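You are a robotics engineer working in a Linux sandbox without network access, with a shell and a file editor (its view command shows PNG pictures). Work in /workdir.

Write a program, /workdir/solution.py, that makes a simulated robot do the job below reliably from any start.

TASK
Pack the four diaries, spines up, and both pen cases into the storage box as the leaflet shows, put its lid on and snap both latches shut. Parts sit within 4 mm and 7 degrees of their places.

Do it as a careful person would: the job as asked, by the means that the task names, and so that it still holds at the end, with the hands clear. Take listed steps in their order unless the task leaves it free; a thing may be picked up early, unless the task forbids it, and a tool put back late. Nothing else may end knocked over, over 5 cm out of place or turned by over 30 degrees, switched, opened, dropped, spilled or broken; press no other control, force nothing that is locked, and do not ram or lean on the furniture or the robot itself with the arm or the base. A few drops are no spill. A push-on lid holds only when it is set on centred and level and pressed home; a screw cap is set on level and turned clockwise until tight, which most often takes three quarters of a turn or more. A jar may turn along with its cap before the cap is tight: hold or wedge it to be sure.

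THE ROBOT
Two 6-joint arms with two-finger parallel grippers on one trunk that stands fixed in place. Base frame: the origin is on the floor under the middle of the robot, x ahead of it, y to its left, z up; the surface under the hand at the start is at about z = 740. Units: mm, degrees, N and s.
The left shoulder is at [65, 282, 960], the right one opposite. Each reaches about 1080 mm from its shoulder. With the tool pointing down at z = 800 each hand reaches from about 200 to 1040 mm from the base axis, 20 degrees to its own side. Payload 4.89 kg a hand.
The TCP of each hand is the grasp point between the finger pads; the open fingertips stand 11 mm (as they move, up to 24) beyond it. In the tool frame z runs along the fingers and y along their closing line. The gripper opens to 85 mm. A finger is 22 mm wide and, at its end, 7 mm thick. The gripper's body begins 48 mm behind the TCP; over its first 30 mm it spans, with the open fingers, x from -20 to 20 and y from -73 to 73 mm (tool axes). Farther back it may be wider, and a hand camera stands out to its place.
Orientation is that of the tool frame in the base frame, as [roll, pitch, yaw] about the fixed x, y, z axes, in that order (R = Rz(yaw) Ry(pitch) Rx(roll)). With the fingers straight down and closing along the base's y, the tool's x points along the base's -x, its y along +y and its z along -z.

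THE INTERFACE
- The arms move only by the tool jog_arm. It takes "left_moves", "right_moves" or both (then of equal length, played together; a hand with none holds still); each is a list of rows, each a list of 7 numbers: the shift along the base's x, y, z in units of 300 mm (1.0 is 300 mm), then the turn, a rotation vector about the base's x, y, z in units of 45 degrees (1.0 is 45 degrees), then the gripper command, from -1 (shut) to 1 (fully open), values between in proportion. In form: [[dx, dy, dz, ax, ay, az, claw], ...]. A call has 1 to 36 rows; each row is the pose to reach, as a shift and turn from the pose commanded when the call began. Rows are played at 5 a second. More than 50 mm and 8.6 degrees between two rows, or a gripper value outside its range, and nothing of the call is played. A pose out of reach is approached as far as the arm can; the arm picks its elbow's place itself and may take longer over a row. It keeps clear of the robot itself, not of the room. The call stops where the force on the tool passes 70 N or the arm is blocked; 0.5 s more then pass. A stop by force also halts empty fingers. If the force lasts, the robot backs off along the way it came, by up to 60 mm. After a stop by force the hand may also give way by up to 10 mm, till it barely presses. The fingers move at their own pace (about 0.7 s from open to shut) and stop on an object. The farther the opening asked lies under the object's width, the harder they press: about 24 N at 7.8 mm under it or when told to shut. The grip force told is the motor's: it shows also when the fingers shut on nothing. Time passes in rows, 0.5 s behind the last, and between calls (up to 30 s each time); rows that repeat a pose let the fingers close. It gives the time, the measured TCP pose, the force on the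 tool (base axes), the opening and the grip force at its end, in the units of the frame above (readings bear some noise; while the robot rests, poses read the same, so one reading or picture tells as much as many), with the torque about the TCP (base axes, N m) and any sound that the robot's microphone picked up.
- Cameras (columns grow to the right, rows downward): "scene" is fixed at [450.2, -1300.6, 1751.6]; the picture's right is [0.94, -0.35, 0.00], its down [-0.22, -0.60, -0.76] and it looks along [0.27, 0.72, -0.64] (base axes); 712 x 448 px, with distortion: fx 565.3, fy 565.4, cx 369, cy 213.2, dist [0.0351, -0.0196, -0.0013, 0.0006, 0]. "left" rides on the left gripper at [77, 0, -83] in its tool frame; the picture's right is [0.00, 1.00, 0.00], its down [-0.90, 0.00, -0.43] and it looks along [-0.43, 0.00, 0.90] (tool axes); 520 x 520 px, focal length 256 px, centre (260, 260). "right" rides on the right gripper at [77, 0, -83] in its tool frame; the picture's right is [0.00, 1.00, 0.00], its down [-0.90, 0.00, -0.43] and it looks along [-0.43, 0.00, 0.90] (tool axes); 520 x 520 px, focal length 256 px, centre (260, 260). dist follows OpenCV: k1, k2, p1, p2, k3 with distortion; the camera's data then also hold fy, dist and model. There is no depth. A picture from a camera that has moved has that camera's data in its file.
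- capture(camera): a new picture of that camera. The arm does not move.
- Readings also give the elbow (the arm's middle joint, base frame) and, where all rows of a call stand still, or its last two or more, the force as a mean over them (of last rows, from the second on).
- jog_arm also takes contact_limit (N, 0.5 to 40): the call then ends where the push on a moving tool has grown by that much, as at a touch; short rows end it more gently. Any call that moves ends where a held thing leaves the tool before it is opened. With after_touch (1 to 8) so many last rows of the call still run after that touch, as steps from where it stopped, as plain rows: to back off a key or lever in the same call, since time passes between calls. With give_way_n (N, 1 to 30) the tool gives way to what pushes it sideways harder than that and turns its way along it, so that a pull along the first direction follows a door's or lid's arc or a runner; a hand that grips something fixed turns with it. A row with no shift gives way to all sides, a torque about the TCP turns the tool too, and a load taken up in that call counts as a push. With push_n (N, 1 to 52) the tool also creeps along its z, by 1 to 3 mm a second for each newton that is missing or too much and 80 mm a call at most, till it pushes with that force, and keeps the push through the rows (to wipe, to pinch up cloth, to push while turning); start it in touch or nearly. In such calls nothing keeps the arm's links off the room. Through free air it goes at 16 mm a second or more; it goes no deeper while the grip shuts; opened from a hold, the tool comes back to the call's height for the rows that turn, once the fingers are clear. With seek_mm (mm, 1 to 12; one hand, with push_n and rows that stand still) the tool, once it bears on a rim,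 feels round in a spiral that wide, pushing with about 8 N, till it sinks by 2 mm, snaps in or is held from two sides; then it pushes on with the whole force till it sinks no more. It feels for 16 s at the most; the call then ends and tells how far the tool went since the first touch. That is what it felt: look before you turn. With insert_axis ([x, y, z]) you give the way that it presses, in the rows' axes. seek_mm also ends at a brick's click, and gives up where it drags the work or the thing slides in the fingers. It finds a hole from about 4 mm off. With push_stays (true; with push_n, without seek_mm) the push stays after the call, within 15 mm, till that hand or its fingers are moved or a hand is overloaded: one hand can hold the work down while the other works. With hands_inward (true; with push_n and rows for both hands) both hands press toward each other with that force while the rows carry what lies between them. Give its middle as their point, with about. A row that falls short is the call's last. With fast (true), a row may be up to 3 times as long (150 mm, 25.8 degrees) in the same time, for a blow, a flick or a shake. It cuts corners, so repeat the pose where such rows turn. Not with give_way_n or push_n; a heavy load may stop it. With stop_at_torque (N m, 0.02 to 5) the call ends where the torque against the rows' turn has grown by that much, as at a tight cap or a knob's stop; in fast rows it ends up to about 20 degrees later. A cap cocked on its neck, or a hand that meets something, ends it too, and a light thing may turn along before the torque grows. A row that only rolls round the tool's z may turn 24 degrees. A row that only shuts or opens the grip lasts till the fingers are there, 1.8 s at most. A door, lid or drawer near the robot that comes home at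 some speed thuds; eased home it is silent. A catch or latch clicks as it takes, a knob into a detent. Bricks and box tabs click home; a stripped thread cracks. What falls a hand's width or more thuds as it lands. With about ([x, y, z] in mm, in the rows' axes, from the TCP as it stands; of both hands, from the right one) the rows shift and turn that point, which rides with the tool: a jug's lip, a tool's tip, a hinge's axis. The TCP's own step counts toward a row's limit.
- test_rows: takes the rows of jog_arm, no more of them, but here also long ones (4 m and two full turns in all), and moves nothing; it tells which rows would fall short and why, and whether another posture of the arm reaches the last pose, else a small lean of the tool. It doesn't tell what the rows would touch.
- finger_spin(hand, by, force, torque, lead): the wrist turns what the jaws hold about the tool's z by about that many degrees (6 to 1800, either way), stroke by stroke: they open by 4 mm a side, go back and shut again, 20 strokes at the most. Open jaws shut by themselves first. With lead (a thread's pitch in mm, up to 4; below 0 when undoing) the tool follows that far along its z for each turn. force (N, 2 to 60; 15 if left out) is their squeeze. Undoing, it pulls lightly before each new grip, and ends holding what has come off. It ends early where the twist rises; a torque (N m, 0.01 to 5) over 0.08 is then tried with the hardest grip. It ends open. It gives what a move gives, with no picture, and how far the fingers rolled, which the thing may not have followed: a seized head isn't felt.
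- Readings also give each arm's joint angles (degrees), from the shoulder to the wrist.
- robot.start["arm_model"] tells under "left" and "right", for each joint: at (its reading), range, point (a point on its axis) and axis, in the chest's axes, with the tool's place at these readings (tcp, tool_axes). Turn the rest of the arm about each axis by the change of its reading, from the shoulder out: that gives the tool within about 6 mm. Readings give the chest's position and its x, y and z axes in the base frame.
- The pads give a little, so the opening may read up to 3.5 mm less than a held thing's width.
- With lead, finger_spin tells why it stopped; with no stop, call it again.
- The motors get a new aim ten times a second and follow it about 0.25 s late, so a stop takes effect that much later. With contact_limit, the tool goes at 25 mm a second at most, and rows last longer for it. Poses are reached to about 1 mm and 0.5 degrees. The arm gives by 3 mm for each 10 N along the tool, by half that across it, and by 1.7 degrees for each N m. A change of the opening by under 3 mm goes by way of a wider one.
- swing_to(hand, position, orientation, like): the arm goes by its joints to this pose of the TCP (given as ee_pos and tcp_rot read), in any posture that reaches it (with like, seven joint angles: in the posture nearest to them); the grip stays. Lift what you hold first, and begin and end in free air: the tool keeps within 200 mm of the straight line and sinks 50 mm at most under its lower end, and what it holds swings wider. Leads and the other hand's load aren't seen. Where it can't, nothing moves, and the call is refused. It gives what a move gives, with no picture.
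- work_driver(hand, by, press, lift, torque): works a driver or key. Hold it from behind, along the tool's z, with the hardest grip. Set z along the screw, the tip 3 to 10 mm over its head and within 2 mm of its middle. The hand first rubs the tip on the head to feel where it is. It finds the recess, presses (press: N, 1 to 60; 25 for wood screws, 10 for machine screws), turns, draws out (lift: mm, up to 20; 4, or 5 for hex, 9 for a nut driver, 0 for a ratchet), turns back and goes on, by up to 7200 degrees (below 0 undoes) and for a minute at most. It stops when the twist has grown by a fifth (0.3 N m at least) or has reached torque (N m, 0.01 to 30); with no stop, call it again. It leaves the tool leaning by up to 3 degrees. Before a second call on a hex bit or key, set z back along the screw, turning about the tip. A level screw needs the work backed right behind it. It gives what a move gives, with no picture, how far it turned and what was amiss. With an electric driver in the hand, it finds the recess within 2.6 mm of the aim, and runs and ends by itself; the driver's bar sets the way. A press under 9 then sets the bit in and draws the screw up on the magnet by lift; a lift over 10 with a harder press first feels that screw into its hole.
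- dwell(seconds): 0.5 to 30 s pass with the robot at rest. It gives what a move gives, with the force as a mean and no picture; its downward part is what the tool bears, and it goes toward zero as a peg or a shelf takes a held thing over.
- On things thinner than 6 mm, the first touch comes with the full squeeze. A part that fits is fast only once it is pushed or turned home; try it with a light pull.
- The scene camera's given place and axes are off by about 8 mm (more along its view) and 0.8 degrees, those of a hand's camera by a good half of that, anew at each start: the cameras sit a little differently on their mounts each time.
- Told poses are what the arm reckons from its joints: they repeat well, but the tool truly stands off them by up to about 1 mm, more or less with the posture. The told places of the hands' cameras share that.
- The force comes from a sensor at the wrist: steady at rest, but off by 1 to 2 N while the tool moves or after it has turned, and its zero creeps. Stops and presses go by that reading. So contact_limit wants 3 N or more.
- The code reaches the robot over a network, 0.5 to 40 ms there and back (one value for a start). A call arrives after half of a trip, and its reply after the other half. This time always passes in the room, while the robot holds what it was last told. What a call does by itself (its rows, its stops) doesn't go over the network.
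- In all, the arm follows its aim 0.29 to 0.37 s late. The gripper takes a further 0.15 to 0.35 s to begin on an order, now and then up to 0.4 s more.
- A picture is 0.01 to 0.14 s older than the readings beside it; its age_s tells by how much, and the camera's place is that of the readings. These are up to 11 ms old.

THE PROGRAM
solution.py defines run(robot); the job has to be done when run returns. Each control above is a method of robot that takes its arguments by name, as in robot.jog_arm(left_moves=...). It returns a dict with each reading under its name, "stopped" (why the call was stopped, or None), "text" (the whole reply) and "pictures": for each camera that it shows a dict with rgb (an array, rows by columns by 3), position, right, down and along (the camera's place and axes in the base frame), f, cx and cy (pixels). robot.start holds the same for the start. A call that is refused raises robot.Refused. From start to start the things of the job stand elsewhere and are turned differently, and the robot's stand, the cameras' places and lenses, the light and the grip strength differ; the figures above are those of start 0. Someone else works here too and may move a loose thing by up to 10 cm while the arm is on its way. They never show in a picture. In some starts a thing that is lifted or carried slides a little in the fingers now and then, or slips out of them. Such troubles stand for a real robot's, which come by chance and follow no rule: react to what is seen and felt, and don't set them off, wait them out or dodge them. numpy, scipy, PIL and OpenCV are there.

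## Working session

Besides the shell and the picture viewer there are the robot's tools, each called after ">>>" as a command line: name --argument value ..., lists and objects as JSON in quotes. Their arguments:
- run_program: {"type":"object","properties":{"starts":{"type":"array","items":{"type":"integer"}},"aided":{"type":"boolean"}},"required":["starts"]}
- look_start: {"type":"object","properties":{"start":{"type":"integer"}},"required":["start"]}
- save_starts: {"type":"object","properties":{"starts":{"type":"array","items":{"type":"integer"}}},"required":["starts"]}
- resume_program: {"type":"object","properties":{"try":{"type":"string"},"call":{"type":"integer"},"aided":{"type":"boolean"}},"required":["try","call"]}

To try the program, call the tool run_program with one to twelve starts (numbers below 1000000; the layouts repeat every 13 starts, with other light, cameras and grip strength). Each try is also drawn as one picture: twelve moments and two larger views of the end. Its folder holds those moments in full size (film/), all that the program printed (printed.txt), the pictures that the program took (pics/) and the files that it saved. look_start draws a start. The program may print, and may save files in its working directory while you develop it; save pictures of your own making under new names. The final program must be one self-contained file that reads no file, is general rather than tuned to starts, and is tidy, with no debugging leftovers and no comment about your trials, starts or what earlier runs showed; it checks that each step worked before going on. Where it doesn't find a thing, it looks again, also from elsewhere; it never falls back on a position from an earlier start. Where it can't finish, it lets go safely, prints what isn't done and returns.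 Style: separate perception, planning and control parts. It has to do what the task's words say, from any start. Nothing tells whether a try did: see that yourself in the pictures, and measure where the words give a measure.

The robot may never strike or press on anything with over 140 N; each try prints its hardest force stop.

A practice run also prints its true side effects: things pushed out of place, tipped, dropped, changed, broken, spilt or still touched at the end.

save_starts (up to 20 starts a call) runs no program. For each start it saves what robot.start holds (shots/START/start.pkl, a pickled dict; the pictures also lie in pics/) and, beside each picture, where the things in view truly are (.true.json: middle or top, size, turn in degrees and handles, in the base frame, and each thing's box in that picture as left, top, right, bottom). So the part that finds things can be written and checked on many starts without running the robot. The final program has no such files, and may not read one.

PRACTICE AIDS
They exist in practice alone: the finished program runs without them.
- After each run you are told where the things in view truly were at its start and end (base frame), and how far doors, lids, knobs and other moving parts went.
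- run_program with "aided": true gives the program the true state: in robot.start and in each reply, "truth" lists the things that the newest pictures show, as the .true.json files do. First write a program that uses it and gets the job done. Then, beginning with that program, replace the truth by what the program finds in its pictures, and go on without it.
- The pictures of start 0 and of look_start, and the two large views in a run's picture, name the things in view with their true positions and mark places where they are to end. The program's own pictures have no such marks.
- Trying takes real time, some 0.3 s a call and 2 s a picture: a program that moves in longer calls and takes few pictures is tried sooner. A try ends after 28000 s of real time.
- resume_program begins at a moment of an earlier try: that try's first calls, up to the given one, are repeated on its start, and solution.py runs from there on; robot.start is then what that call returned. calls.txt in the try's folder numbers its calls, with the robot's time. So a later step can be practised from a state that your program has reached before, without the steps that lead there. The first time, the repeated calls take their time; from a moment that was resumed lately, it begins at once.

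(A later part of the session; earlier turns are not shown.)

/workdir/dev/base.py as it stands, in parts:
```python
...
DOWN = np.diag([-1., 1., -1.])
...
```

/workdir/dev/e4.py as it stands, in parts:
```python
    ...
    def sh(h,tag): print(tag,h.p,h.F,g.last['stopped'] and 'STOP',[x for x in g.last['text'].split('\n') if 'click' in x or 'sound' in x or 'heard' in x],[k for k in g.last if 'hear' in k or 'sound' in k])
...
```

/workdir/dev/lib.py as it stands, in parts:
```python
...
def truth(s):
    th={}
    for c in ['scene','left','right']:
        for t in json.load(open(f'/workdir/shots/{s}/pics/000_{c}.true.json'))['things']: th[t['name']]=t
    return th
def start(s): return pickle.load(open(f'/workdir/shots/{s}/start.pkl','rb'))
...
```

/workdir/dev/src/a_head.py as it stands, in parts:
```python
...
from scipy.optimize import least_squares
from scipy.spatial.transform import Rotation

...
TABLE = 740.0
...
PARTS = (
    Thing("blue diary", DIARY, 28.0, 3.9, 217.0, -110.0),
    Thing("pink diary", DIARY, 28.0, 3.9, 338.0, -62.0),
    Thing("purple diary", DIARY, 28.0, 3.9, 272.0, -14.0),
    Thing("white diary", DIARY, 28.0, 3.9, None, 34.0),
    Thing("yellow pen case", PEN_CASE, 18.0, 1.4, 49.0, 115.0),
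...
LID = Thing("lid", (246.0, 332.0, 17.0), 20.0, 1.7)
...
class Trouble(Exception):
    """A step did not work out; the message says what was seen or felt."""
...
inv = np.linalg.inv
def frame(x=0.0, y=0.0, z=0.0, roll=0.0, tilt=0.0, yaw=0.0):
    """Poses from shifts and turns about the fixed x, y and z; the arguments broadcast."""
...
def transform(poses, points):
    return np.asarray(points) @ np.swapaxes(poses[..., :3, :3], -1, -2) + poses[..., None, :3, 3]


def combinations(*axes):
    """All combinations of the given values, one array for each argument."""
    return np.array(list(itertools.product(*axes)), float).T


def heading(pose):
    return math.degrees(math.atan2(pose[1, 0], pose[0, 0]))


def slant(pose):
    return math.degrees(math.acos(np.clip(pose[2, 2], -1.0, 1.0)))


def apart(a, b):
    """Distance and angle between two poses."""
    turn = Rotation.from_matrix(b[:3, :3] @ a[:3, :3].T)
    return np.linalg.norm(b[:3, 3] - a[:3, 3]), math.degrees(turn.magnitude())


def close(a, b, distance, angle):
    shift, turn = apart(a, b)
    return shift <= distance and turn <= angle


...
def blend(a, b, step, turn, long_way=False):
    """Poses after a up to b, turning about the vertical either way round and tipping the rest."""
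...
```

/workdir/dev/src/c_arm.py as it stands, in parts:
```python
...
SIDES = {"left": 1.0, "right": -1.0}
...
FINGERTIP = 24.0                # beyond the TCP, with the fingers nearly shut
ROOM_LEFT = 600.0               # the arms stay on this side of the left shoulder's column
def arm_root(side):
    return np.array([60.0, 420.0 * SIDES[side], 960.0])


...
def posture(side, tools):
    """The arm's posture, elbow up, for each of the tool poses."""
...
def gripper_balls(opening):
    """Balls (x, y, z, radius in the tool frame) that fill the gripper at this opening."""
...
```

View /tmp/m.png

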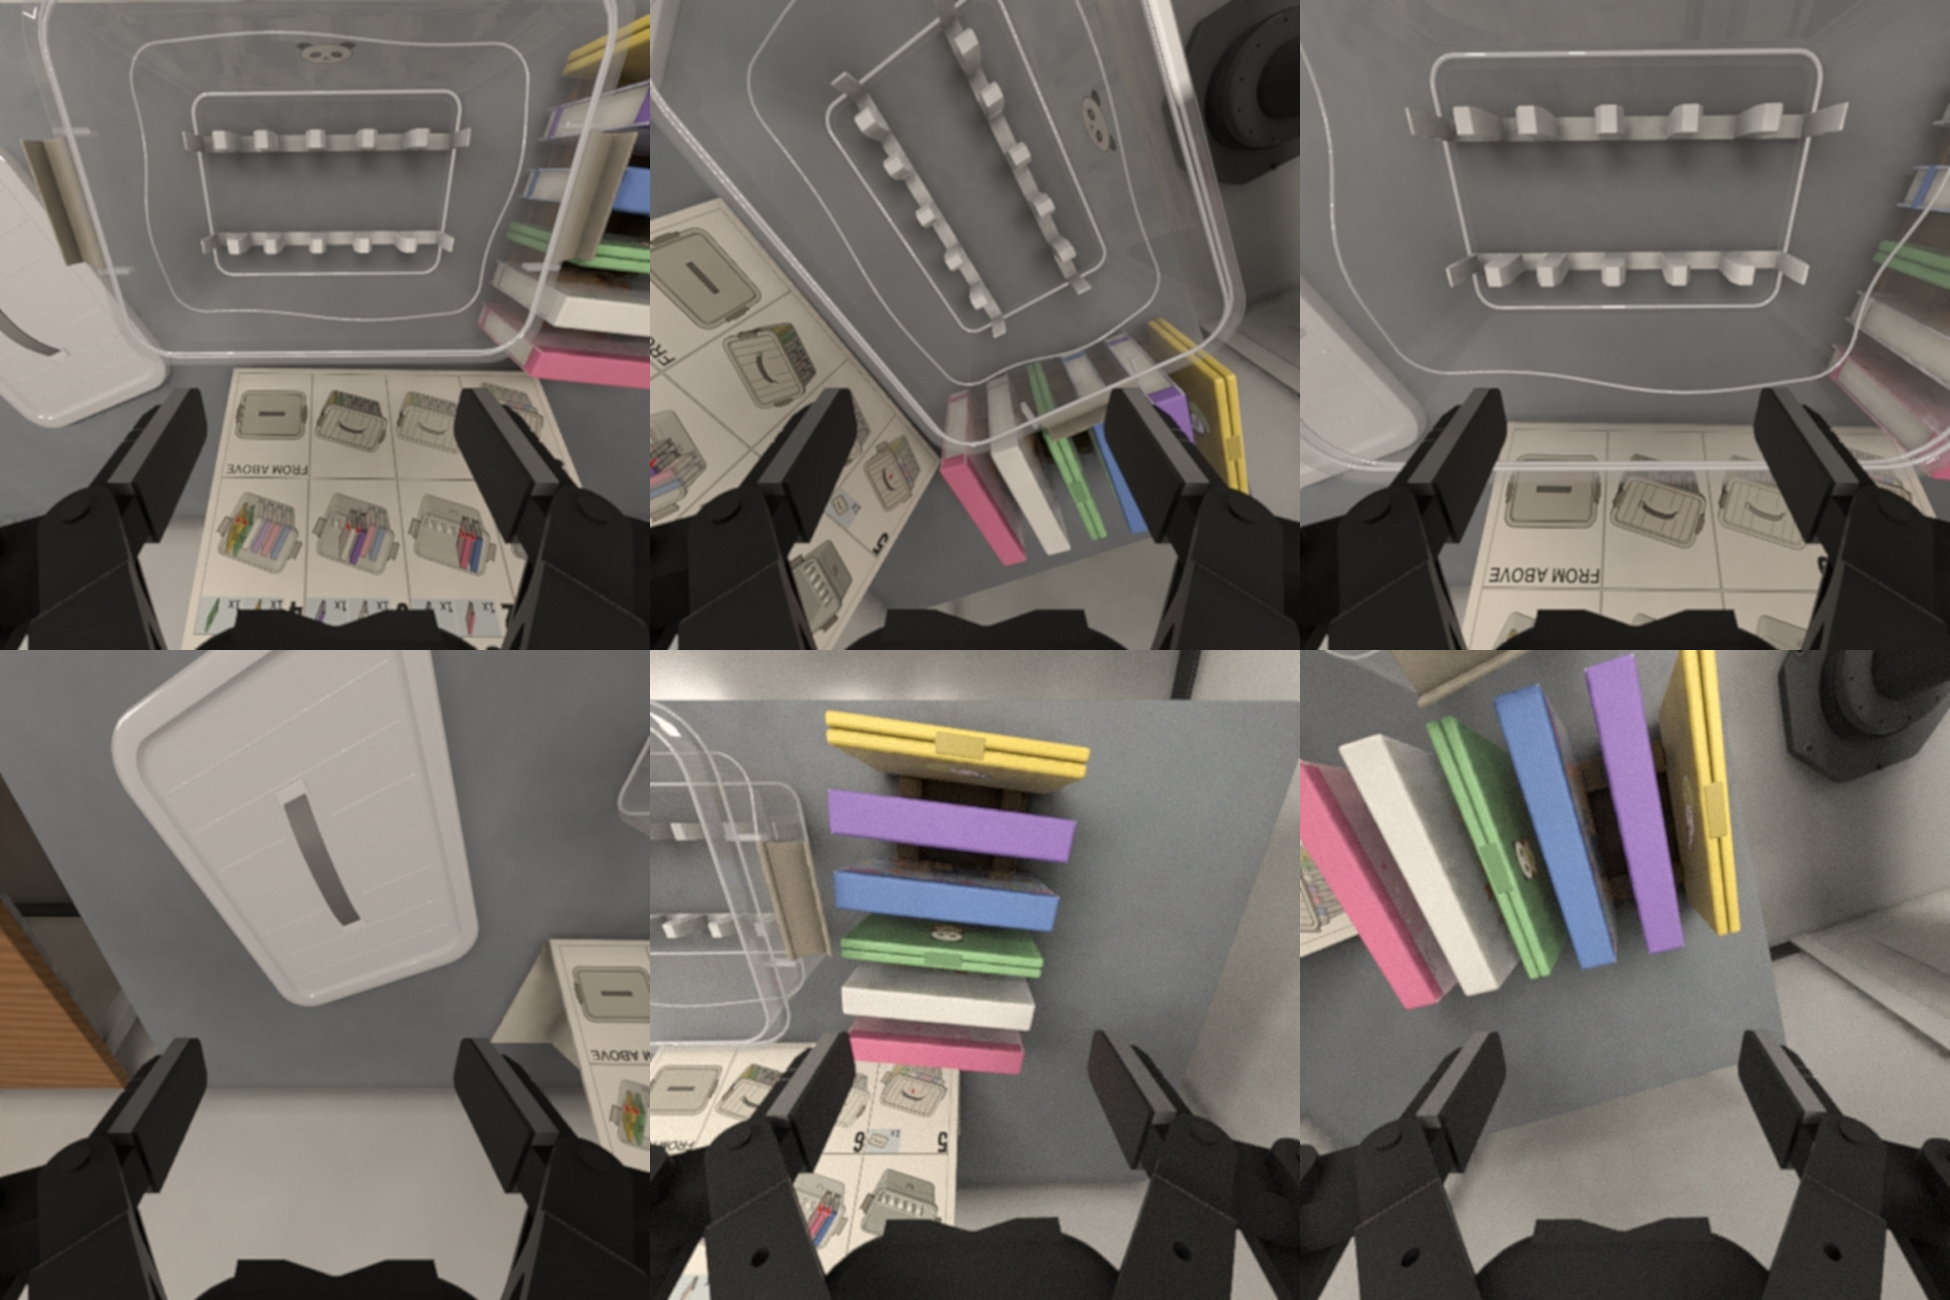

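```bash
cd /workdir/dev/src; sed -i 's/^ROOM_LEFT = 600.0 .*/ROOM_LEFT = 550.0               # the arms stay on this side of the left shoulder'"'"'s column/' c_arm.py
cat > a_scene.py <<'EOF'
def solid(thing, pose):
    """A thing as a block: the pose of its middle and its half sizes."""
    half = np.array(thing.size) / 2
    return pose @ frame(z=half[2]), half


def block_points(thing):
    """Points all along a thing's edges, in its frame."""
    x, y, z = thing.size
    axes = [np.linspace(a, b, 2 + int((b - a) // 15))
            for a, b in ((-x / 2, x / 2), (-y / 2, y / 2), (0, z))]
    points = combinations(*axes).T
    outermost = (points == points.min(axis=0)) | (points == points.max(axis=0))
    return points[outermost.sum(axis=1) >= 2]


@dataclass
class Scene:
    """Where things were last seen. What a hand holds is not among the places."""
    box: np.ndarray | None = None
    places: dict = field(default_factory=dict)
    shut: frozenset = frozenset()       # the box's ends (1, -1) whose latch is shut

    def without(self, thing):
        return replace(self, places={t: p for t, p in self.places.items() if t != thing})

    def home(self, thing):
        return self.box @ frame(x=thing.slot, z=LID_SEAT if thing is LID else BOX_FLOOR)

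    def hinge(self, end):
        """A latch's frame: x outward, y along the hinge."""
        return self.box @ frame(yaw=90 - 90 * end) @ frame(x=HINGE[0], z=HINGE[1])

    def blocks(self):
        """All that is opaque; the box itself is clear."""
        blocks = [solid(thing, pose) for thing, pose in self.places.items()]
        if self.box is not None:
            blocks += [(self.hinge(end) @ frame(x=14, z=-7), np.array([17, LATCH_HALF, 9]))
                       for end in {1, -1} - self.shut]
        return blocks


EOF
cat > c_world.py <<'EOF'
def clearance(scene, points):
    """Distance from each point to the nearest thing."""
    def outside(excess):
        return np.linalg.norm(np.maximum(excess, 0), axis=-1) + np.minimum(excess.max(axis=-1), 0)

    flat = points.reshape(-1, 3)
    gaps = [flat[:, 2] - TABLE, ROOM_LEFT - flat[:, 1]]
    gaps += [outside(np.abs(transform(inv(pose), flat)) - half) for pose, half in scene.blocks()]
    if LID in scene.places:
        local = transform(inv(scene.places[LID] @ frame(z=HANDLE_TOP - 12)), flat)
        gaps.append(outside(np.abs(local) - (LID.grip / 2, HANDLE_REACH, 12)))
    if scene.box is not None:
        local = transform(inv(scene.box), flat)
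        plan, height = np.abs(local[:, :2]), local[:, 2]
        share = np.clip(height / TOP_BEAD[3], 0, 1)[:, None]
        bead = (1 - share) * FOOT_BEAD + share * TOP_BEAD
        wall = outside(plan - bead[:, :2] + bead[:, 2:3]) - bead[:, 2]
        gaps.append(np.hypot(wall, np.maximum(height - TOP_BEAD[3], 0)) - 1.6)
        gaps.append(np.hypot(np.maximum(np.abs(wall - 7) - 5, 0), height - FLANGE_BEAD[3]) - 2)
    return np.min(gaps, axis=0).reshape(points.shape[:-1])


def gripper_room(scene, tools, opening):
    balls = gripper_balls(opening)
    return (clearance(scene, transform(tools, balls[:, :3])) - balls[:, 3]).min(axis=-1)


def reachable(scene, side, tools, slack=4.0):
    arm = posture(side, tools)
    return (arm.slack > slack) & (clearance(scene, arm.links).min(axis=-1) > 65)


def passable(scene, side, tools, opening, load):
    """Whether the arm can follow these poses; load holds points that ride with the tool."""
    if not reachable(scene, side, tools, 0.5)[1:].all():
        return False
    if np.abs(np.diff(posture(side, tools).spin)).max() > 90:
        return False
    room = gripper_room(scene, tools, opening)
    if load is not None:
        room = np.minimum(room, clearance(scene, transform(tools, load)).min(axis=-1))
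    return room.min() >= min(12.0, room[0] - 1, room[-1] - 1)


def toward_root(side, point):
    way = (arm_root(side) - point) * (1, 1, 0)
    return way / np.linalg.norm(way)


def raised(side, tool, pivot, height):
    """The tool lifted by this height and tipped back about the pivot as the reach demands."""
    axis = np.cross((0, 0, 1), toward_root(side, pivot))
    tips = np.tile(frame(*pivot) @ frame(z=height), (16, 1, 1))
    tips[:, :3, :3] = Rotation.from_rotvec(np.arange(0, 32, 2)[:, None] * axis, True).as_matrix()
    tools = tips @ frame(*-pivot) @ tool
    return tools[np.argmax(np.minimum(posture(side, tools).slack, 10.0))]


def hovering(side, tool, height):
    return raised(side, tool, tool[:3, 3] + FINGERTIP * tool[:3, 2], height)


def transit(scene, side, start, goal, opening, load=None):
    """Close-set poses through free air from start to goal, or None."""
    def drawn_in(tool, back, up):
        return frame(*(back * toward_root(side, tool[:3, 3]) + (0, 0, up))) @ tool

    level = max(start[2, 3], goal[2, 3])
    for back, up in ((0, None), (0, 0), (40, 30), (100, 30), (60, 110), (180, 60), (260, 160)):
        a, b = (tool if up is None else drawn_in(tool, back, level + up - tool[2, 3])
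                for tool in (start, goal))
        for long_way in (False, True):
            tools = np.concatenate([[start], blend(start, a, 10, 4), blend(a, b, 10, 4, long_way),
                                    blend(b, goal, 10, 4)])
            if passable(scene, side, tools, opening, load):
                return tools
    return None


def viewpoint(scene, side, target, distance, turn=0.0, slope=0.0):
    """A tool pose whose camera looks at the target from above, as steeply as the arm can.

    turn spins the camera about its line of sight; slope is that line's least angle to the vertical.
    """
    back = toward_root(side, target)
    bearing = math.degrees(math.atan2(-back[1], -back[0]))
    tools = (frame(*target, tilt=-np.arange(slope, 66, 3), yaw=bearing)
             @ frame(z=distance, yaw=turn) @ frame(tilt=8) @ DOWN @ frame(*-CAMERA))
    usable = reachable(scene, side, tools, 12.0) & (gripper_room(scene, tools, 85) > 25)
    return tools[np.argmax(usable)] if usable.any() else None


EOF
cat > d_plan.py <<'EOF'
# ======================================================================================
# Planning: grasps, carries and latch strokes
# ======================================================================================

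CARRY_HEIGHT = TABLE + BOX_RIM + 18     # of a carried thing's lowest point


def grips_of(thing):
    """Tool poses in the thing's frame, and what each costs in safety."""
    if thing is LID:
        lean, tilt, flip = combinations(range(-30, 31, 5), (0, -4, 4, -8, 8), (-90, 90))
        tips = frame(z=HANDLE_FOOT + 1 + 0.2 * np.abs(lean) + 0.3 * np.abs(tilt), roll=lean,
                     tilt=tilt)
        cost = np.abs(lean) / 15 + np.abs(tilt) / 2
    else:
        shifts = np.array([0, -1, 1, -2, 2]) * (10 if thing.weight > 2 else 20)
        lean, shift, depth, flip = combinations(
            (0, -7, 7, -14, 14, -21, 21, -29, 29, -37, 37, -45, 45), shifts, (26, 21, 16), (-90, 90))
        camera_low = lean * np.sign(flip)
        tips = frame(y=shift, z=thing.size[2] - depth, roll=lean)
        cost = (lean / 22)**2 + (shift * thing.weight / 70)**2 + (26 - depth) / 6
        cost[(depth > 36 - 19.5 * np.tan(np.radians(np.abs(lean)))) | (camera_low > 22)] = np.inf
    grips = tips @ frame(yaw=flip) @ DOWN @ frame(z=-FINGERTIP)
    return grips[np.isfinite(cost)], cost[np.isfinite(cost)]


@dataclass(frozen=True)
class Dock:
    """How a thing is held at its place: tipped within the slot's play and raised a little."""
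    tilt: float
    rise: float
    spare: float                # the open fingers' width beyond the thing's

    def offset(self, thing):
        edge = thing.size[0] / 2 * abs(math.sin(math.radians(self.tilt)))
        return frame(z=20 + edge + self.rise, tilt=self.tilt) @ frame(z=-20)

    def meeting(self, thing, place, grips):
        """The tool at its docked slant, with the fingertips round the still upright thing."""
        tools = place @ self.offset(thing) @ grips
        tip = (0, 0, FINGERTIP, 1)
        tools[..., 3] += place @ grips @ tip - tools @ tip
        return tools


def best_docks(scene, side, thing, place, grips, taking):
    """For each grip the best dock at this place, and its cost: infinite where there is none."""
    if thing is LID:
        docks = [Dock(0, 0, 22)]
    elif taking:
        docks = [Dock(tilt, 0, spare) for tilt in (0, -3, 3, -6, 6) for spare in (11, 7)]
    else:
        docks = [Dock(tilt, rise, 5) for tilt in (0, -2.5, 2.5, -5, 5) for rise in (0, 6, 12)]
    costs = np.full((len(docks), len(grips)), np.inf)
    for cost, dock in zip(costs, docks):
        own = (dock.tilt / 4.5)**2 + dock.rise / 2 + (dock.spare == 7)
        held = place @ dock.offset(thing) @ grips
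        tools = dock.meeting(thing, place, grips) if taking else held
        open_to = (own < costs.min(axis=0)) & reachable(scene, side, tools)
        if open_to.any():
            arm = posture(side, tools[open_to])
            room = gripper_room(scene, tools[open_to], thing.grip + dock.spare)
            cost[open_to] = np.where(room < 0.3, np.inf, own + 0.8 * np.maximum(3 - room, 0)
                                     + np.maximum(14 - arm.slack, 0) / 4
                                     + np.maximum(np.abs(arm.spin) - 150, 0) / 5)
    return [docks[k] for k in costs.argmin(axis=0)], costs.min(axis=0)


def carried_above(side, thing, tool, grip):
    """The tool pose at which the thing, lifted straight up, clears everything."""
    foot, load = (tool @ inv(grip))[:3, 3], transform(inv(grip), block_points(thing))
    height = max(CARRY_HEIGHT - foot[2], 45.0)
    for _ in range(3):
        top = raised(side, tool, foot, height)
        height += max(CARRY_HEIGHT - transform(top, load)[:, 2].min(), 0)
    return top


@dataclass
class Carry:
    side: str
    grip: np.ndarray
    dock: Dock                  # where the thing is taken
    goal: np.ndarray            # in the box's frame
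    cost: float


def best_carry(scene, thing, place, goals):
    """The safest way for one hand to take the thing from its place to one of the goals."""
    grips, grip_costs = grips_of(thing)
    options = []
    for side in SIDES:
        takes, take_costs = best_docks(scene, side, thing, place, grips, True)
        usable = np.flatnonzero(np.isfinite(take_costs))
        for goal in goals if len(usable) else ():
            puts, put_costs = best_docks(scene, side, thing, goal, grips[usable], False)
            options += [(grip_costs[k] + take_costs[k] + cost, side, grips[k], takes[k], put, goal)
                        for k, put, cost in zip(usable, puts, put_costs) if np.isfinite(cost)]
    for cost, side, grip, take, put, goal in sorted(options, key=lambda option: option[0])[:25]:
        ends = [carried_above(side, thing, pose @ dock.offset(thing) @ grip, grip)
                for pose, dock in ((place, take), (goal, put))]
        load = transform(inv(grip), block_points(thing))
        if transit(scene, side, *ends, thing.grip, load) is not None:
            return Carry(side, grip, take, inv(scene.box) @ goal, cost)
    return None


def spare_slots(scene, part):
    """The box's empty slots, other than its own, in which the part could wait either way round."""
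    slots = [scene.home(other) for other in PARTS if other != part and other.grip >= part.grip]
    return [slot @ frame(yaw=turn) for slot in slots for turn in (0, 180)
            if all(apart(slot, pose)[0] > 20 for pose in scene.places.values())]


def plan_carry(scene, thing):
    """The next carry toward the thing's home: straight there, or to a slot for a new grip."""
    place, home, rest = scene.places[thing], scene.home(thing), scene.without(thing)
    homes = [home] if thing.size == DIARY else [home, home @ frame(yaw=180)]
    best = best_carry(rest, thing, place, homes)
    if thing is LID or (best and best.cost < 9):
        return best
    for slot in spare_slots(scene, thing):
        first = best_carry(rest, thing, place, [slot])
        second = first and best_carry(rest, thing, slot, homes)
        if second and (not best or first.cost + second.cost + 2 < best.cost):
            best = replace(first, cost=first.cost + second.cost + 2)
    return best


@dataclass
class Stroke:
    side: str
    tools: np.ndarray           # poses in the hinge's frame, beginning and ending in free air


def lift_stroke(attitude, bearing):
    """The shut fingers slide under the open latch's edge and follow it up its arc."""
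    along = attitude[:3, 2]
    upward = (0, 0, 1) - along[2] * along
    contact = (FINGERTIP - 14) * along + 11 * upward / np.linalg.norm(upward)
    angles = np.radians(np.arange(122, 45, -12))
    across = LATCH_HALF * math.sin(math.radians(bearing))
    arc = frame(27.8 * np.sin(angles), across, 27.8 * np.cos(angles)) @ frame(*-contact) @ attitude
    under = frame(z=-10) @ arc[0]
    return np.array([under @ frame(z=-40), under, *arc, frame(x=18) @ arc[-1] @ frame(z=-15)])


def press_stroke(attitude, bearing):
    """The shut fingers push the raised latch in over the lid."""
    corners = transform(attitude, combinations((-11, 11), (-7, 7), (FINGERTIP,)).T)
    leading = corners[corners[:, 0] < corners[:, 0].min() + 1].mean(axis=0)
    tool = frame(*((0, 0, 19) - leading)) @ attitude
    balls = gripper_balls(0)
    centres = transform(tool, balls[:, :3])
    innermost = (centres[:, 0] - balls[:, 3])[centres[:, 2] < 29].min(initial=0.0)
    return frame(x=np.array([34, 20, 1, 34]) - innermost) @ tool


def plan_stroke(scene, end, shape, prefer=None):
    """The handiest way to make a stroke at the latch of this end of the box, or None."""
    hinge, rest = scene.hinge(end), replace(scene, shut=scene.shut | {end})
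    leans = (55, 47, 63, 40) if shape is lift_stroke else (55, 47, 63, 40, 25, 10)
    reach = 105 if shape is lift_stroke else 150
    options = itertools.product(SIDES, range(-reach, reach + 1, 15), leans, (180, -90, 90))

    def cost(option):
        side, bearing, lean, roll = option
        return ((bearing / 50)**2 + abs(lean - 55) / 15 + (roll != 180) + 2 * (side != prefer)
                + np.linalg.norm(hinge[:3, 3] - arm_root(side)) / 1000)

    for side, bearing, lean, roll in sorted(options, key=cost):
        attitude = frame(tilt=lean, yaw=bearing) @ frame(yaw=roll) @ DOWN
        stroke = shape(attitude, bearing)
        tools = hinge @ stroke
        if (reachable(scene, side, tools, 6.0).all() and gripper_room(rest, tools, 0).min() > 2
                and gripper_room(scene, tools[:2], 0).min() > 1):
            return Stroke(side, stroke)
    return None


EOF
sed -i 's/^FINGERTIP = 24.0 .*/FINGERTIP = 24.0                # beyond the TCP, with the fingers nearly shut\nCAMERA = np.array([77.0, 0.0, -83.0])/' c_arm.py
cd ..; cat > tp.py <<'EOF'
import sys,time
from lib import truth
exec(''.join(open(f'/workdir/dev/src/{n}.py').read() for n in ('a_head','a_scene','c_arm','c_world','d_plan')))
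np.set_printoptions(precision=1,suppress=True,linewidth=200)
def scene_of(s):
    th=truth(s)
    for alt in (13,19,25,32,45,103):
        if alt%13==s: th={**truth(alt),**th}
    b=th['ribbed storage box']; sc=Scene(frame(*b['centre'][:2],TABLE,yaw=b['yaw']))
    for p in PARTS:
        t=th[p.name]; sc.places[p]=frame(*t['centre'][:2],750,yaw=t['yaw']+180)
    t=th['handled box lid']; sc.places[LID]=frame(*t['centre'][:2],740,yaw=t['yaw']+90)
    return sc
def desc(g):
    tip=g[:3,3]+24*g[:3,2]
    return f"lean {math.degrees(math.atan2(g[1,2],-g[2,2])):4.0f} tl {math.degrees(math.asin(g[0,2])):3.0f} off {tip[1]:4.0f} z {tip[2]:4.0f} cam {np.sign(g[1,0]):2.0f} camz {(g@[77,0,-83,1])[2]:4.0f}"
if __name__=='__main__':
  for s in map(int,sys.argv[1:]):
    sc=scene_of(s); print('== layout',s,sc.box[:2,3],round(heading(sc.box)))
    for p in (*PARTS,LID):
        for hop in range(3):
            t0=time.time(); c=plan_carry(sc,p)
            if c is None: print('  ',p.name,'NONE'); break
            goal=sc.box@c.goal; d,k=best_docks(sc.without(p),c.side,p,goal,c.grip[None],False)
            if c.cost>3.5 or hop: print(f'   {p.name[:6]:6} {c.side:5} cost {c.cost:4.1f} {desc(c.grip)} take {c.dock.tilt},{c.dock.spare} put {d[0].tilt},{d[0].rise} slot {c.goal[0,3]:.0f} {heading(c.goal):.0f} room {gripper_room(sc.without(p),goal@d[0].offset(p)@c.grip,p.grip+5):.1f} t {time.time()-t0:.1f}')
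            sc.places[p]=goal
            if abs(c.goal[0,3]-p.slot)<1: break
        sc.places[p]=sc.home(p)
    for end in(1,-1):
        for sh in(lift_stroke,press_stroke):
            st=plan_stroke(sc,end,sh)
            if st is None: print('   latch',end,sh.__name__,'NONE'); continue
            z=st.tools[0,:3,2]
            if abs(z[1])>.1: print('   latch',end,sh.__name__,st.side,'az',round(math.degrees(math.atan2(-z[1],-z[0]))),'lean',round(math.degrees(math.acos(-z[2]))),'x',st.tools[0,:3,0])
EOF
python tp.py 0 1 2 3 4 5 6 7 8 9 10 11 12
```

```text
== layout 0 [856. -67.] -8
   white  left  cost 11.3 lean  -21 tl   0 off   10 z  108 cam  1 camz  180 take 0,11 put -5,12 slot 34 -0 room 1.8 t 0.2
   yellow right cost  8.1 lean   14 tl   0 off  -40 z  104 cam  1 camz  226 take 0,11 put -5,6 slot 115 -0 room 1.6 t 0.4
   green  right cost  6.9 lean   37 tl   0 off  -40 z  104 cam  1 camz  236 take -6,11 put 0,0 slot 77 -0 room 3.0 t 0.3
   latch 1 lift_stroke NONE
   latch 1 press_stroke right az -135 lean 47 x [ 0.7 -0.7  0. ]
   latch -1 press_stroke right az -15 lean 55 x [ 0.6 -0.1 -0.8]
== layout 1 [ 835. -160.] 85
   blue d right cost  6.1 lean   21 tl   0 off    0 z  108 cam  1 camz  235 take -3,11 put 5,0 slot -110 0 room 0.7 t 0.3
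   pink d left  cost  4.2 lean  -21 tl   0 off   10 z   98 cam  1 camz  170 take -6,11 put 5,0 slot -62 0 room 10.6 t 0.2
   yellow right cost  4.8 lean    0 tl   0 off    0 z  104 cam  1 camz  211 take 0,11 put -5,0 slot 115 0 room 0.6 t 1.1
   latch 1 press_stroke left az -15 lean 55 x [ 0.6 -0.1 -0.8]
   latch -1 press_stroke right az -15 lean 55 x [ 0.6 -0.1 -0.8]
== layout 2 [ 773. -190.] -90
   yellow right cost  4.8 lean    0 tl   0 off    0 z  104 cam -1 camz  211 take 0,11 put -5,0 slot 115 0 room 0.6 t 0.5
   latch 1 press_stroke right az -15 lean 55 x [ 0.6 -0.1 -0.8]
   latch -1 press_stroke left az -15 lean 55 x [ 0.6 -0.1 -0.8]
== layout 3 [ 811. -331.] 88
   pink d right cost  6.9 lean   29 tl   0 off    0 z  103 cam  1 camz  234 take -6,11 put 0,0 slot -62 -0 room 2.4 t 0.1
   yellow right cost  4.8 lean    0 tl   0 off    0 z  104 cam  1 camz  211 take 0,11 put -5,0 slot 115 -0 room 0.6 t 0.5
   latch 1 lift_stroke right az 15 lean 55 x [ 0.6  0.1 -0.8]
   latch 1 press_stroke right az 15 lean 55 x [ 0.6  0.1 -0.8]
   latch -1 press_stroke right az -15 lean 55 x [ 0.6 -0.1 -0.8]
== layout 4 [ 791. -246.] -95
   pink d left  cost  7.1 lean  -21 tl   0 off    0 z   98 cam  1 camz  170 take -3,11 put 2.5,0 slot -14 180 room 3.4 t 1.0
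   pink d right cost  3.4 lean    0 tl   0 off    0 z   98 cam  1 camz  205 take 0,11 put 0,0 slot -62 0 room 4.0 t 0.3
   white  right cost  6.0 lean   21 tl   0 off  -20 z   98 cam -1 camz  170 take -6,11 put 0,0 slot 34 0 room 4.0 t 0.1
   yellow right cost  4.8 lean    0 tl   0 off    0 z  104 cam -1 camz  211 take 0,11 put -5,0 slot 115 0 room 0.6 t 0.5
   latch 1 press_stroke right az -15 lean 55 x [ 0.6 -0.1 -0.8]
   latch -1 press_stroke left az -15 lean 55 x [ 0.6 -0.1 -0.8]
== layout 5 [ 803. -203.] -103
   yellow right cost  4.8 lean    0 tl   0 off    0 z  104 cam -1 camz  211 take 0,11 put -5,0 slot 115 -0 room 0.6 t 0.7
   latch 1 press_stroke right az -15 lean 55 x [ 0.6 -0.1 -0.8]
   latch -1 press_stroke left az 15 lean 55 x [ 0.6  0.1 -0.8]
== layout 6 [ 826. -146.] 100
   blue d right cost  7.8 lean   14 tl   0 off  -20 z  108 cam  1 camz  230 take -6,11 put 5,0 slot -110 -0 room 2.1 t 0.2
   pink d left  cost  7.8 lean  -21 tl   0 off   20 z   98 cam  1 camz  170 take -6,11 put 5,0 slot -62 -0 room 11.9 t 0.1
   yellow left  cost  4.8 lean    0 tl   0 off    0 z  104 cam  1 camz  211 take 0,11 put -5,0 slot 115 -0 room 0.6 t 0.7
   latch 1 press_stroke left az -15 lean 55 x [ 0.6 -0.1 -0.8]
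   latch -1 press_stroke right az -15 lean 55 x [ 0.6 -0.1 -0.8]
== layout 7 [ 887. -154.] 102
   blue d right cost  5.9 lean    7 tl   0 off    0 z  108 cam  1 camz  224 take -6,11 put 5,0 slot -110 0 room 2.6 t 0.2
   pink d left  cost  3.5 lean  -21 tl   0 off   10 z   98 cam  1 camz  170 take 0,11 put 2.5,0 slot 34 0 room 10.5 t 1.0
   pink d right cost  0.0 lean    0 tl   0 off    0 z   98 cam  1 camz  205 take 0,11 put 0,0 slot -62 0 room 4.0 t 0.1
   yellow right cost  4.8 lean    0 tl   0 off    0 z  104 cam  1 camz  211 take 0,11 put -5,0 slot 115 0 room 0.6 t 0.6
   latch 1 press_stroke left az -15 lean 55 x [ 0.6 -0.1 -0.8]
   latch -1 lift_stroke right az -15 lean 55 x [ 0.6 -0.1 -0.8]
   latch -1 press_stroke right az -15 lean 55 x [ 0.6 -0.1 -0.8]
== layout 8 [ 834. -187.] 168
   blue d right cost  5.8 lean   21 tl   0 off    0 z   98 cam  1 camz  225 take 0,11 put 0,0 slot -62 180 room 15.1 t 3.0
   blue d right cost  2.9 lean    0 tl   0 off    0 z  108 cam  1 camz  215 take 0,11 put 5,0 slot -110 -0 room 3.1 t 0.2
   pink d right cost  0.0 lean    0 tl   0 off    0 z   98 cam  1 camz  205 take 0,11 put 0,0 slot -62 -0 room 4.0 t 0.2
   yellow left  cost  5.5 lean    0 tl   0 off  -40 z  104 cam  1 camz  211 take 0,11 put -5,0 slot 115 -0 room 0.6 t 0.8
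   latch 1 press_stroke right az -15 lean 55 x [ 0.6 -0.1 -0.8]
   latch -1 lift_stroke NONE
   latch -1 press_stroke right az -105 lean 47 x [-0.2 -0.7 -0.7]
== layout 9 [ 838. -192.] -68
   pink d left  cost  7.8 lean  -21 tl   0 off   10 z   98 cam  1 camz  170 take 0,11 put 5,0 slot -14 180 room 10.6 t 0.8
   pink d right cost  3.2 lean    0 tl   0 off    0 z   98 cam -1 camz  205 take 0,11 put 0,0 slot -62 0 room 4.0 t 0.3
   white diary NONE
   yellow right cost  4.8 lean    0 tl   0 off    0 z  104 cam -1 camz  211 take 0,11 put -5,0 slot 115 0 room 0.6 t 0.6
   latch 1 lift_stroke right az -30 lean 55 x [ 0.5 -0.3 -0.8]
   latch 1 press_stroke right az -30 lean 47 x [ 0.6 -0.3 -0.7]
   latch -1 press_stroke right az 15 lean 55 x [ 0.6  0.1 -0.8]
== layout 10 [ 796. -246.] 93
   yellow right cost  4.8 lean    0 tl   0 off    0 z  104 cam  1 camz  211 take 0,11 put -5,0 slot 115 0 room 0.6 t 0.7
   latch 1 press_stroke right az 15 lean 55 x [ 0.6  0.1 -0.8]
   latch -1 press_stroke right az -15 lean 55 x [ 0.6 -0.1 -0.8]
== layout 11 [ 836. -167.] -81
   yellow right cost  4.8 lean    0 tl   0 off    0 z  104 cam -1 camz  211 take 0,11 put -5,0 slot 115 0 room 0.6 t 0.4
   latch 1 press_stroke right az -15 lean 55 x [ 0.6 -0.1 -0.8]
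   latch -1 press_stroke left az -15 lean 55 x [ 0.6 -0.1 -0.8]
== layout 12 [ 852. -243.] -168
   pink d left  cost  5.4 lean  -29 tl   0 off    0 z  103 cam -1 camz  234 take 0,11 put -2.5,0 slot 34 180 room 2.7 t 1.1
   pink d right cost  0.0 lean    0 tl   0 off    0 z   98 cam  1 camz  205 take 0,11 put 0,0 slot -62 0 room 4.0 t 0.2
   yellow right cost  4.8 lean    0 tl   0 off    0 z  104 cam  1 camz  211 take 0,11 put -5,0 slot 115 0 room 0.6 t 0.9
   latch 1 press_stroke right az -15 lean 55 x [ 0.6 -0.1 -0.8]
   latch -1 lift_stroke NONE
   latch -1 press_stroke right az -135 lean 47 x [ 0.7 -0.7  0. ]
```

```bash
cd /workdir/dev; cat > t2.py <<'EOF'
from tp import *
for s,end in((0,1),(8,-1),(12,-1)):
    sc=scene_of(s)
    for p in (*PARTS,LID): sc.places[p]=sc.home(p)
    hinge,rest=sc.hinge(end),replace(sc,shut=frozenset({end})); print(s,hinge[:3,3])
    for side in SIDES:
      for b in range(-135,136,15):
        for lean in(63,55,47,40):
          for roll in(180,-90,90):
            tools=hinge@lift_stroke(frame(tilt=lean,yaw=b)@frame(yaw=roll)@DOWN,b)
            sl=posture(side,tools).slack.min(); a=gripper_room(rest,tools,0); c=gripper_room(sc,tools[:2],0).min()
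            if sl>-25 and a.min()>-4: print('  ',side,b,lean,roll,f'{sl:.0f}',a,f'{c:.1f}')
EOF
python t2.py
```

```text
0 [1023.9  -90.6  884.3]
   right -105 40 -90 -19 [ 4.  -1.2  3.4  7.1  6.9  7.7  8.8  8.9 10.3 30.3] -1.2
   right -105 40 90 -19 [ 4.  -0.5  3.4  7.1  6.9  7.7  8.8  8.9 10.3 30.3] -0.5
8 [ 999.8 -222.2  884.3]
   right -105 40 -90 28 [ 4.  -1.2  3.4  7.1  6.9  7.7  8.8  8.9 10.3 30.3] -1.2
   right -105 40 90 28 [ 4.  -0.5  3.4  7.1  6.9  7.7  8.8  8.9 10.3 30.3] -0.5
   right -90 40 90 -17 [17.1  3.2 11.4 13.8 15.2 15.6 16.2 17.6 17.3 35.1] 3.2
12 [1017.8 -207.8  884.3]
```

```bash
cd /workdir/dev/src; python - <<'EOF'
s=open('c_world.py').read()
s=s.replace('''    """Close-set poses through free air from start to goal, or None."""''','''    """Legs of close-set poses that lead through free air from start to goal, or None."""''')
s=s.replace('''            tools = np.concatenate([[start], blend(start, a, 10, 4), blend(a, b, 10, 4, long_way),
                                    blend(b, goal, 10, 4)])
            if passable(scene, side, tools, opening, load):
                return tools
''','''            legs = [blend(start, a, 10, 4), blend(a, b, 10, 4, long_way), blend(b, goal, 10, 4)]
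            if passable(scene, side, np.concatenate([[start], *legs]), opening, load):
                return legs
''')
open('c_world.py','w').write(s)
EOF
cat > e_hand.py <<'EOF'
# ======================================================================================
# Control: one hand
# ======================================================================================

def paced(tools, step, turn):
    """Splits a path into calls: for each the places and rotations of rows that ease in and out."""
    places, rotations = tools[:, :3, 3], Rotation.from_matrix(tools[:, :3, :3])
    effort = np.maximum(np.linalg.norm(np.diff(places, axis=0), axis=1) / step,
                        np.degrees((rotations[1:] * rotations[:-1].inv()).magnitude()) / turn)
    clock = np.append(0, np.cumsum(effort + 1e-6))
    calls = math.ceil(clock[-1] / 32)
    count = np.arange(1, math.ceil(clock[-1] / calls) + 3)
    speeds = np.append(np.minimum(np.minimum(count, count[::-1]) / 2.5, 1), 0)
    for call in range(calls):
        times = np.minimum((call + np.cumsum(speeds) / speeds.sum()) / calls, 1) * clock[-1]
        yield (np.column_stack([np.interp(times, clock, axis) for axis in places.T]),
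               Slerp(clock, rotations)(times))


class Hand:
    """One arm with its gripper and its camera."""

    def __init__(self, robot, side):
        self.robot, self.side = robot, side
        self.readings = robot.start
        self.opening = 85.0             # as last ordered
        self.mount = np.eye(4)          # how the camera stands off its told place
        self.clicked = False

    @property
    def pose(self):
        return frame(*self.readings[f"{self.side}_ee_pos"], *self.readings[f"{self.side}_tcp_rot"])

    @property
    def width(self):
        return self.readings[f"{self.side}_width"]

    def jog(self, moves, **options):
        rows = [[*map(float, move), self.opening / 42.5 - 1] for move in moves]
        try:
            self.readings = self.robot.jog_arm(**{f"{self.side}_moves": rows}, **options)
        except self.robot.Refused as refusal:
            raise Trouble(f"a move was refused: {refusal}") from refusal
        self.clicked |= "click" in str(self.readings.get("heard"))
        return self.readings["stopped"]

    def grip(self, opening):
        self.opening = float(opening)
        self.jog(np.zeros((1, 6)))

    def follow(self, tools, step=35.0, turn=8.0, **options):
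        """Goes along the poses by so much a row; tells why it stopped early, if it did."""
        if len(tools) == 1 and close(self.pose, tools[0], 0.3, 0.15):
            return None
        for places, rotations in paced(np.array([self.pose, *tools]), step, turn):
            start = self.pose
            turns = (rotations * Rotation.from_matrix(start[:3, :3]).inv()).as_rotvec(degrees=True)
            stopped = self.jog(np.hstack([(places - start[:3, 3]) / 300, turns / 45]), **options)
            if stopped:
                return stopped
        return None

    def move(self, tools, step=35.0, turn=8.0):
        """Goes along poses at which it should touch nothing."""
        stopped = self.follow(tools, step, turn)
        if stopped or not close(self.pose, tools[-1], 6, 3):
            raise Trouble(f"the {self.side} hand did not arrive: {stopped or 'it fell short'}")

    def travel(self, scene, goal, load=None):
        """Goes to the goal round all that is in the way; load holds points of what it carries."""
        legs = transit(scene, self.side, self.pose, goal, max(self.width, self.opening), load)
        if legs is None:
            raise Trouble(f"there is no free way for the {self.side} hand")
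        for leg in legs:
            self.move(leg, *(() if load is None else (25.0, 6.5)))

    def look(self):
        picture = self.robot.capture(camera=self.side)["pictures"][self.side]
        return View(picture, self.mount, self.pose, self.width)


EOF
sed -i 's/^from scipy.spatial.transform import Rotation$/from scipy.spatial.transform import Rotation, Slerp/' a_head.py
cd ..; cat > e5.py <<'EOF'
import pickle
def View(picture,mount,tool,width): return dict(picture=picture,tool=tool,width=width)
def parking(side): return frame(450,400*SIDES[side],1090)@DOWN
def run(robot):
    H={s:Hand(robot,s) for s in SIDES}; log=[]; th={}
    def note(r):
        for t in r.get('truth') or []: th[t['name']]=t
    cap=robot.capture
    class R:
        Refused=robot.Refused; start=robot.start
        def jog_arm(s,**k): return robot.jog_arm(**k)
        def capture(s,**k): r=cap(**k); note(r); return r
    for h in H.values(): h.robot=R()
    note(robot.start); sc=Scene()
    def shot(side,tag,target,dist,turn=0,slope=0):
        v=viewpoint(sc,side,np.array(target,float),dist,turn,slope)
        if v is None: print('no viewpoint',tag); return
        h=H[side]; h.travel(sc,v); d=h.look(); d.update(tag=tag,side=side); log.append(d)
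        print(side,tag,np.round(v[:3,3]),round(180-slant(v)),np.round(apart(v,h.pose),2),h.readings['t'])
    H['right'].travel(sc,parking('right'))
    shot('left','survey',(830,100,TABLE),520); H['left'].travel(sc,parking('left'))
    shot('right','survey_lid',(860,-620,TABLE),520); shot('right','survey',(830,-200,TABLE),520)
    b=th['ribbed storage box']; sc.box=frame(*b['centre'][:2],TABLE,yaw=b['yaw'])
    for p in PARTS: t=th[p.name]; sc.places[p]=frame(*t['centre'][:2],750,yaw=t['yaw']+180)
    t=th['handled box lid']; sc.places[LID]=frame(*t['centre'][:2],740,yaw=t['yaw']+90)
    for side in('right','left'):
        for turn,dist,slope in((-115,330,0),(0,300,25),(115,270,0)): shot(side,f'box{turn}',sc.box[:3,3]+(0,0,80),dist,turn,slope)
        if side=='right': shot(side,'lid',sc.places[LID][:3,3],330)
        else: shot(side,'rack',sc.places[PARTS[0]][:3,3]+(25,0,124),260,0)
        H[side].travel(sc,parking(side))
    pickle.dump((log,th),open('log.pkl','wb'))
EOF
cat src/a_head.py src/a_scene.py src/c_arm.py src/c_world.py src/d_plan.py src/e_hand.py e5.py > ../solution.py
```

```text
(no output)
```

>>> run_program --starts '[0,3]' --aided true

```text
start 0: the program crashed; ended at 9 s after 5 calls; force stops 0; side effects: none; picture: runs/010_start0/film.png
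truly, at the start (base frame, mm): ribbed storage box middle [856.0, -67.0, 822.0], turned -8.0 degrees; blue diary middle [781.0, 215.0, 812.0], turned -168.0 degrees; pink diary middle [927.0, 245.0, 812.0], turned -168.0 degrees; purple diary middle [729.0, 205.0, 812.0], turned -168.0 degrees; white diary middle [875.0, 235.0, 812.0], turned -168.0 degrees; green pen case middle [828.0, 225.0, 810.0], turned -168.0 degrees; yellow pen case middle [682.0, 195.0, 810.0], turned -168.0 degrees; handled box lid middle [903.0, -564.0, 760.0], turned -108.0 degrees; left ribbed box latch middle [672.0, -41.0, 876.0], turned to 120.0 degrees (shut 0.0, open 120.0); book rack middle [807.0, 221.0, 762.0], turned 12.0 degrees
truly, at the end (base frame, mm): ribbed storage box middle [856.0, -67.0, 822.0], turned -8.0 degrees; blue diary middle [781.0, 215.0, 812.0], turned -168.0 degrees; pink diary middle [927.0, 245.0, 812.0], turned -168.0 degrees; purple diary middle [729.0, 205.0, 812.0], turned -168.0 degrees; white diary middle [875.0, 235.0, 812.0], turned -168.0 degrees; green pen case middle [828.0, 225.0, 810.0], turned -168.0 degrees; yellow pen case middle [682.0, 195.0, 810.0], turned -168.0 degrees; handled box lid middle [903.0, -564.0, 760.0], turned -108.0 degrees; left ribbed box latch middle [672.0, -41.0, 876.0], turned to 120.0 degrees (shut 0.0, open 120.0); book rack middle [807.0, 221.0, 762.0], turned 12.0 degrees; right ribbed box latch middle [1039.0, -94.0, 876.0], turned to 120.0 degrees (shut 0.0, open 120.0)
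truly, parts that move: left ribbed box latch turns from 0 (shut) to 120 (open) degrees: 120 at the start, 120 to 120 on the way, 120 at the end; right ribbed box latch turns from 0 (shut) to 120 (open) degrees: 120 at the start, 120 to 120 on the way, 120 at the end
left survey [ 786.  118. 1169.] 7 [0.81 0.31] 9.1
Traceback (most recent call last):
  File "solution.py", line 632, in run
    shot('left','survey',(830,100,TABLE),520); H['left'].travel(sc,parking('left'))
                                               ~~~~~~~~~~~~~~~~^^^^^^^^^^^^^^^^^^^^
  File "solution.py", line 603, in travel
    raise Trouble(f"there is no free way for the {self.side} hand")
<run_path>.Trouble: there is no free way for the left hand

start 3: the program crashed; ended at 8 s after 5 calls; force stops 0; side effects: none; picture: runs/010_start3/film.png
truly, at the start (base frame, mm): ribbed storage box middle [811.0, -331.0, 822.0], turned 88.0 degrees; blue diary middle [783.0, 1.0, 812.0], turned -174.0 degrees; pink diary middle [931.0, 16.0, 812.0], turned -174.0 degrees; purple diary middle [730.0, -4.0, 812.0], turned -174.0 degrees; white diary middle [878.0, 11.0, 812.0], turned -174.0 degrees; green pen case middle [831.0, 6.0, 810.0], turned -174.0 degrees; yellow pen case middle [682.0, -9.0, 810.0], turned -174.0 degrees; handled box lid middle [797.0, -698.0, 760.0], turned 93.0 degrees; left ribbed box latch middle [805.0, -516.0, 876.0], turned to 120.0 degrees (shut 0.0, open 120.0); right ribbed box latch middle [817.0, -146.0, 876.0], turned to 120.0 degrees (shut 0.0, open 120.0); book rack middle [809.0, 4.0, 762.0], turned 6.0 degrees
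truly, at the end (base frame, mm): ribbed storage box middle [811.0, -331.0, 822.0], turned 88.0 degrees; blue diary middle [783.0, 1.0, 812.0], turned -174.0 degrees; pink diary middle [931.0, 16.0, 812.0], turned -174.0 degrees; purple diary middle [730.0, -4.0, 812.0], turned -174.0 degrees; white diary middle [878.0, 11.0, 812.0], turned -174.0 degrees; green pen case middle [831.0, 6.0, 810.0], turned -174.0 degrees; yellow pen case middle [682.0, -9.0, 810.0], turned -174.0 degrees; handled box lid middle [797.0, -698.0, 760.0], turned 93.0 degrees; right ribbed box latch middle [817.0, -146.0, 876.0], turned to 120.0 degrees (shut 0.0, open 120.0); left ribbed box latch middle [805.0, -516.0, 876.0], turned to 120.0 degrees (shut 0.0, open 120.0); book rack middle [809.0, 4.0, 762.0], turned 6.0 degrees
truly, parts that move: left ribbed box latch turns from 0 (shut) to 120 (open) degrees: 120 at the start, 120 to 120 on the way, 120 at the end; right ribbed box latch turns from 0 (shut) to 120 (open) degrees: 120 at the start, 120 to 120 on the way, 120 at the end
left survey [ 786.  118. 1169.] 7 [0.27 0.12] 7.8
Traceback (most recent call last):
  File "solution.py", line 632, in run
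    shot('left','survey',(830,100,TABLE),520); H['left'].travel(sc,parking('left'))
                                               ~~~~~~~~~~~~~~~~^^^^^^^^^^^^^^^^^^^^
  File "solution.py", line 603, in travel
    raise Trouble(f"there is no free way for the {self.side} hand")
<run_path>.Trouble: there is no free way for the left hand
```

```bash
cd /workdir/dev; sed -i 's/frame(450,400\*SIDES\[side\],1090)/frame(420,310*SIDES[side],1090)/' e5.py; cat src/a_head.py src/a_scene.py src/c_arm.py src/c_world.py src/d_plan.py src/e_hand.py e5.py > ../solution.py
```

```text
(no output)
```

>>> run_program --starts '[3]' --aided true

```text
start 3: the program ran to its end; ended at 92 s after 44 calls; force stops 0; side effects: none; picture: runs/011_start3/film.png
truly, at the start (base frame, mm): ribbed storage box middle [811.0, -331.0, 822.0], turned 88.0 degrees; blue diary middle [783.0, 1.0, 812.0], turned -174.0 degrees; pink diary middle [931.0, 16.0, 812.0], turned -174.0 degrees; purple diary middle [730.0, -4.0, 812.0], turned -174.0 degrees; white diary middle [878.0, 11.0, 812.0], turned -174.0 degrees; green pen case middle [831.0, 6.0, 810.0], turned -174.0 degrees; yellow pen case middle [682.0, -9.0, 810.0], turned -174.0 degrees; handled box lid middle [797.0, -698.0, 760.0], turned 93.0 degrees; left ribbed box latch middle [805.0, -516.0, 876.0], turned to 120.0 degrees (shut 0.0, open 120.0); right ribbed box latch middle [817.0, -146.0, 876.0], turned to 120.0 degrees (shut 0.0, open 120.0); book rack middle [809.0, 4.0, 762.0], turned 6.0 degrees
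truly, at the end (base frame, mm): ribbed storage box middle [811.0, -331.0, 822.0], turned 88.0 degrees; blue diary middle [783.0, 1.0, 812.0], turned -174.0 degrees; pink diary middle [931.0, 16.0, 812.0], turned -174.0 degrees; purple diary middle [730.0, -4.0, 812.0], turned -174.0 degrees; white diary middle [878.0, 11.0, 812.0], turned -174.0 degrees; green pen case middle [831.0, 6.0, 810.0], turned -174.0 degrees; yellow pen case middle [682.0, -9.0, 810.0], turned -174.0 degrees; handled box lid middle [797.0, -698.0, 760.0], turned 93.0 degrees
truly, parts that move: left ribbed box latch turns from 0 (shut) to 120 (open) degrees: 120 at the start, 120 to 120 on the way, 120 at the end; right ribbed box latch turns from 0 (shut) to 120 (open) degrees: 120 at the start, 120 to 120 on the way, 120 at the end
left survey [ 786.  118. 1169.] 7 [0.97 0.25] 7.9
right survey_lid [ 813. -608. 1169.] 7 [0.64 0.31] 19.1
right survey [ 805. -207. 1171.] 4 [1.04 0.28] 24.3
right box-115 [ 791. -392. 1057.] 8 [0.9  0.31] 30.3
right box0 [ 782. -334. 1035.] 17 [0.57 0.11] 36.1
right box115 [ 777. -276.  997.] 8 [0.68 0.28] 41.9
right lid [ 846. -716.  980.] 5 [0.73 0.43] 48.3
left box-115 [ 691. -294. 1032.] 25 [0.38 0.2 ] 61.6
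left box0 [ 752. -272. 1020.] 32 [0.33 0.17] 69.9
left box115 [ 790. -227.  976.] 25 [0.95 0.23] 78.2
left rack [ 825.   -8. 1052.] 7 [1.12 0.14] 86.3
```

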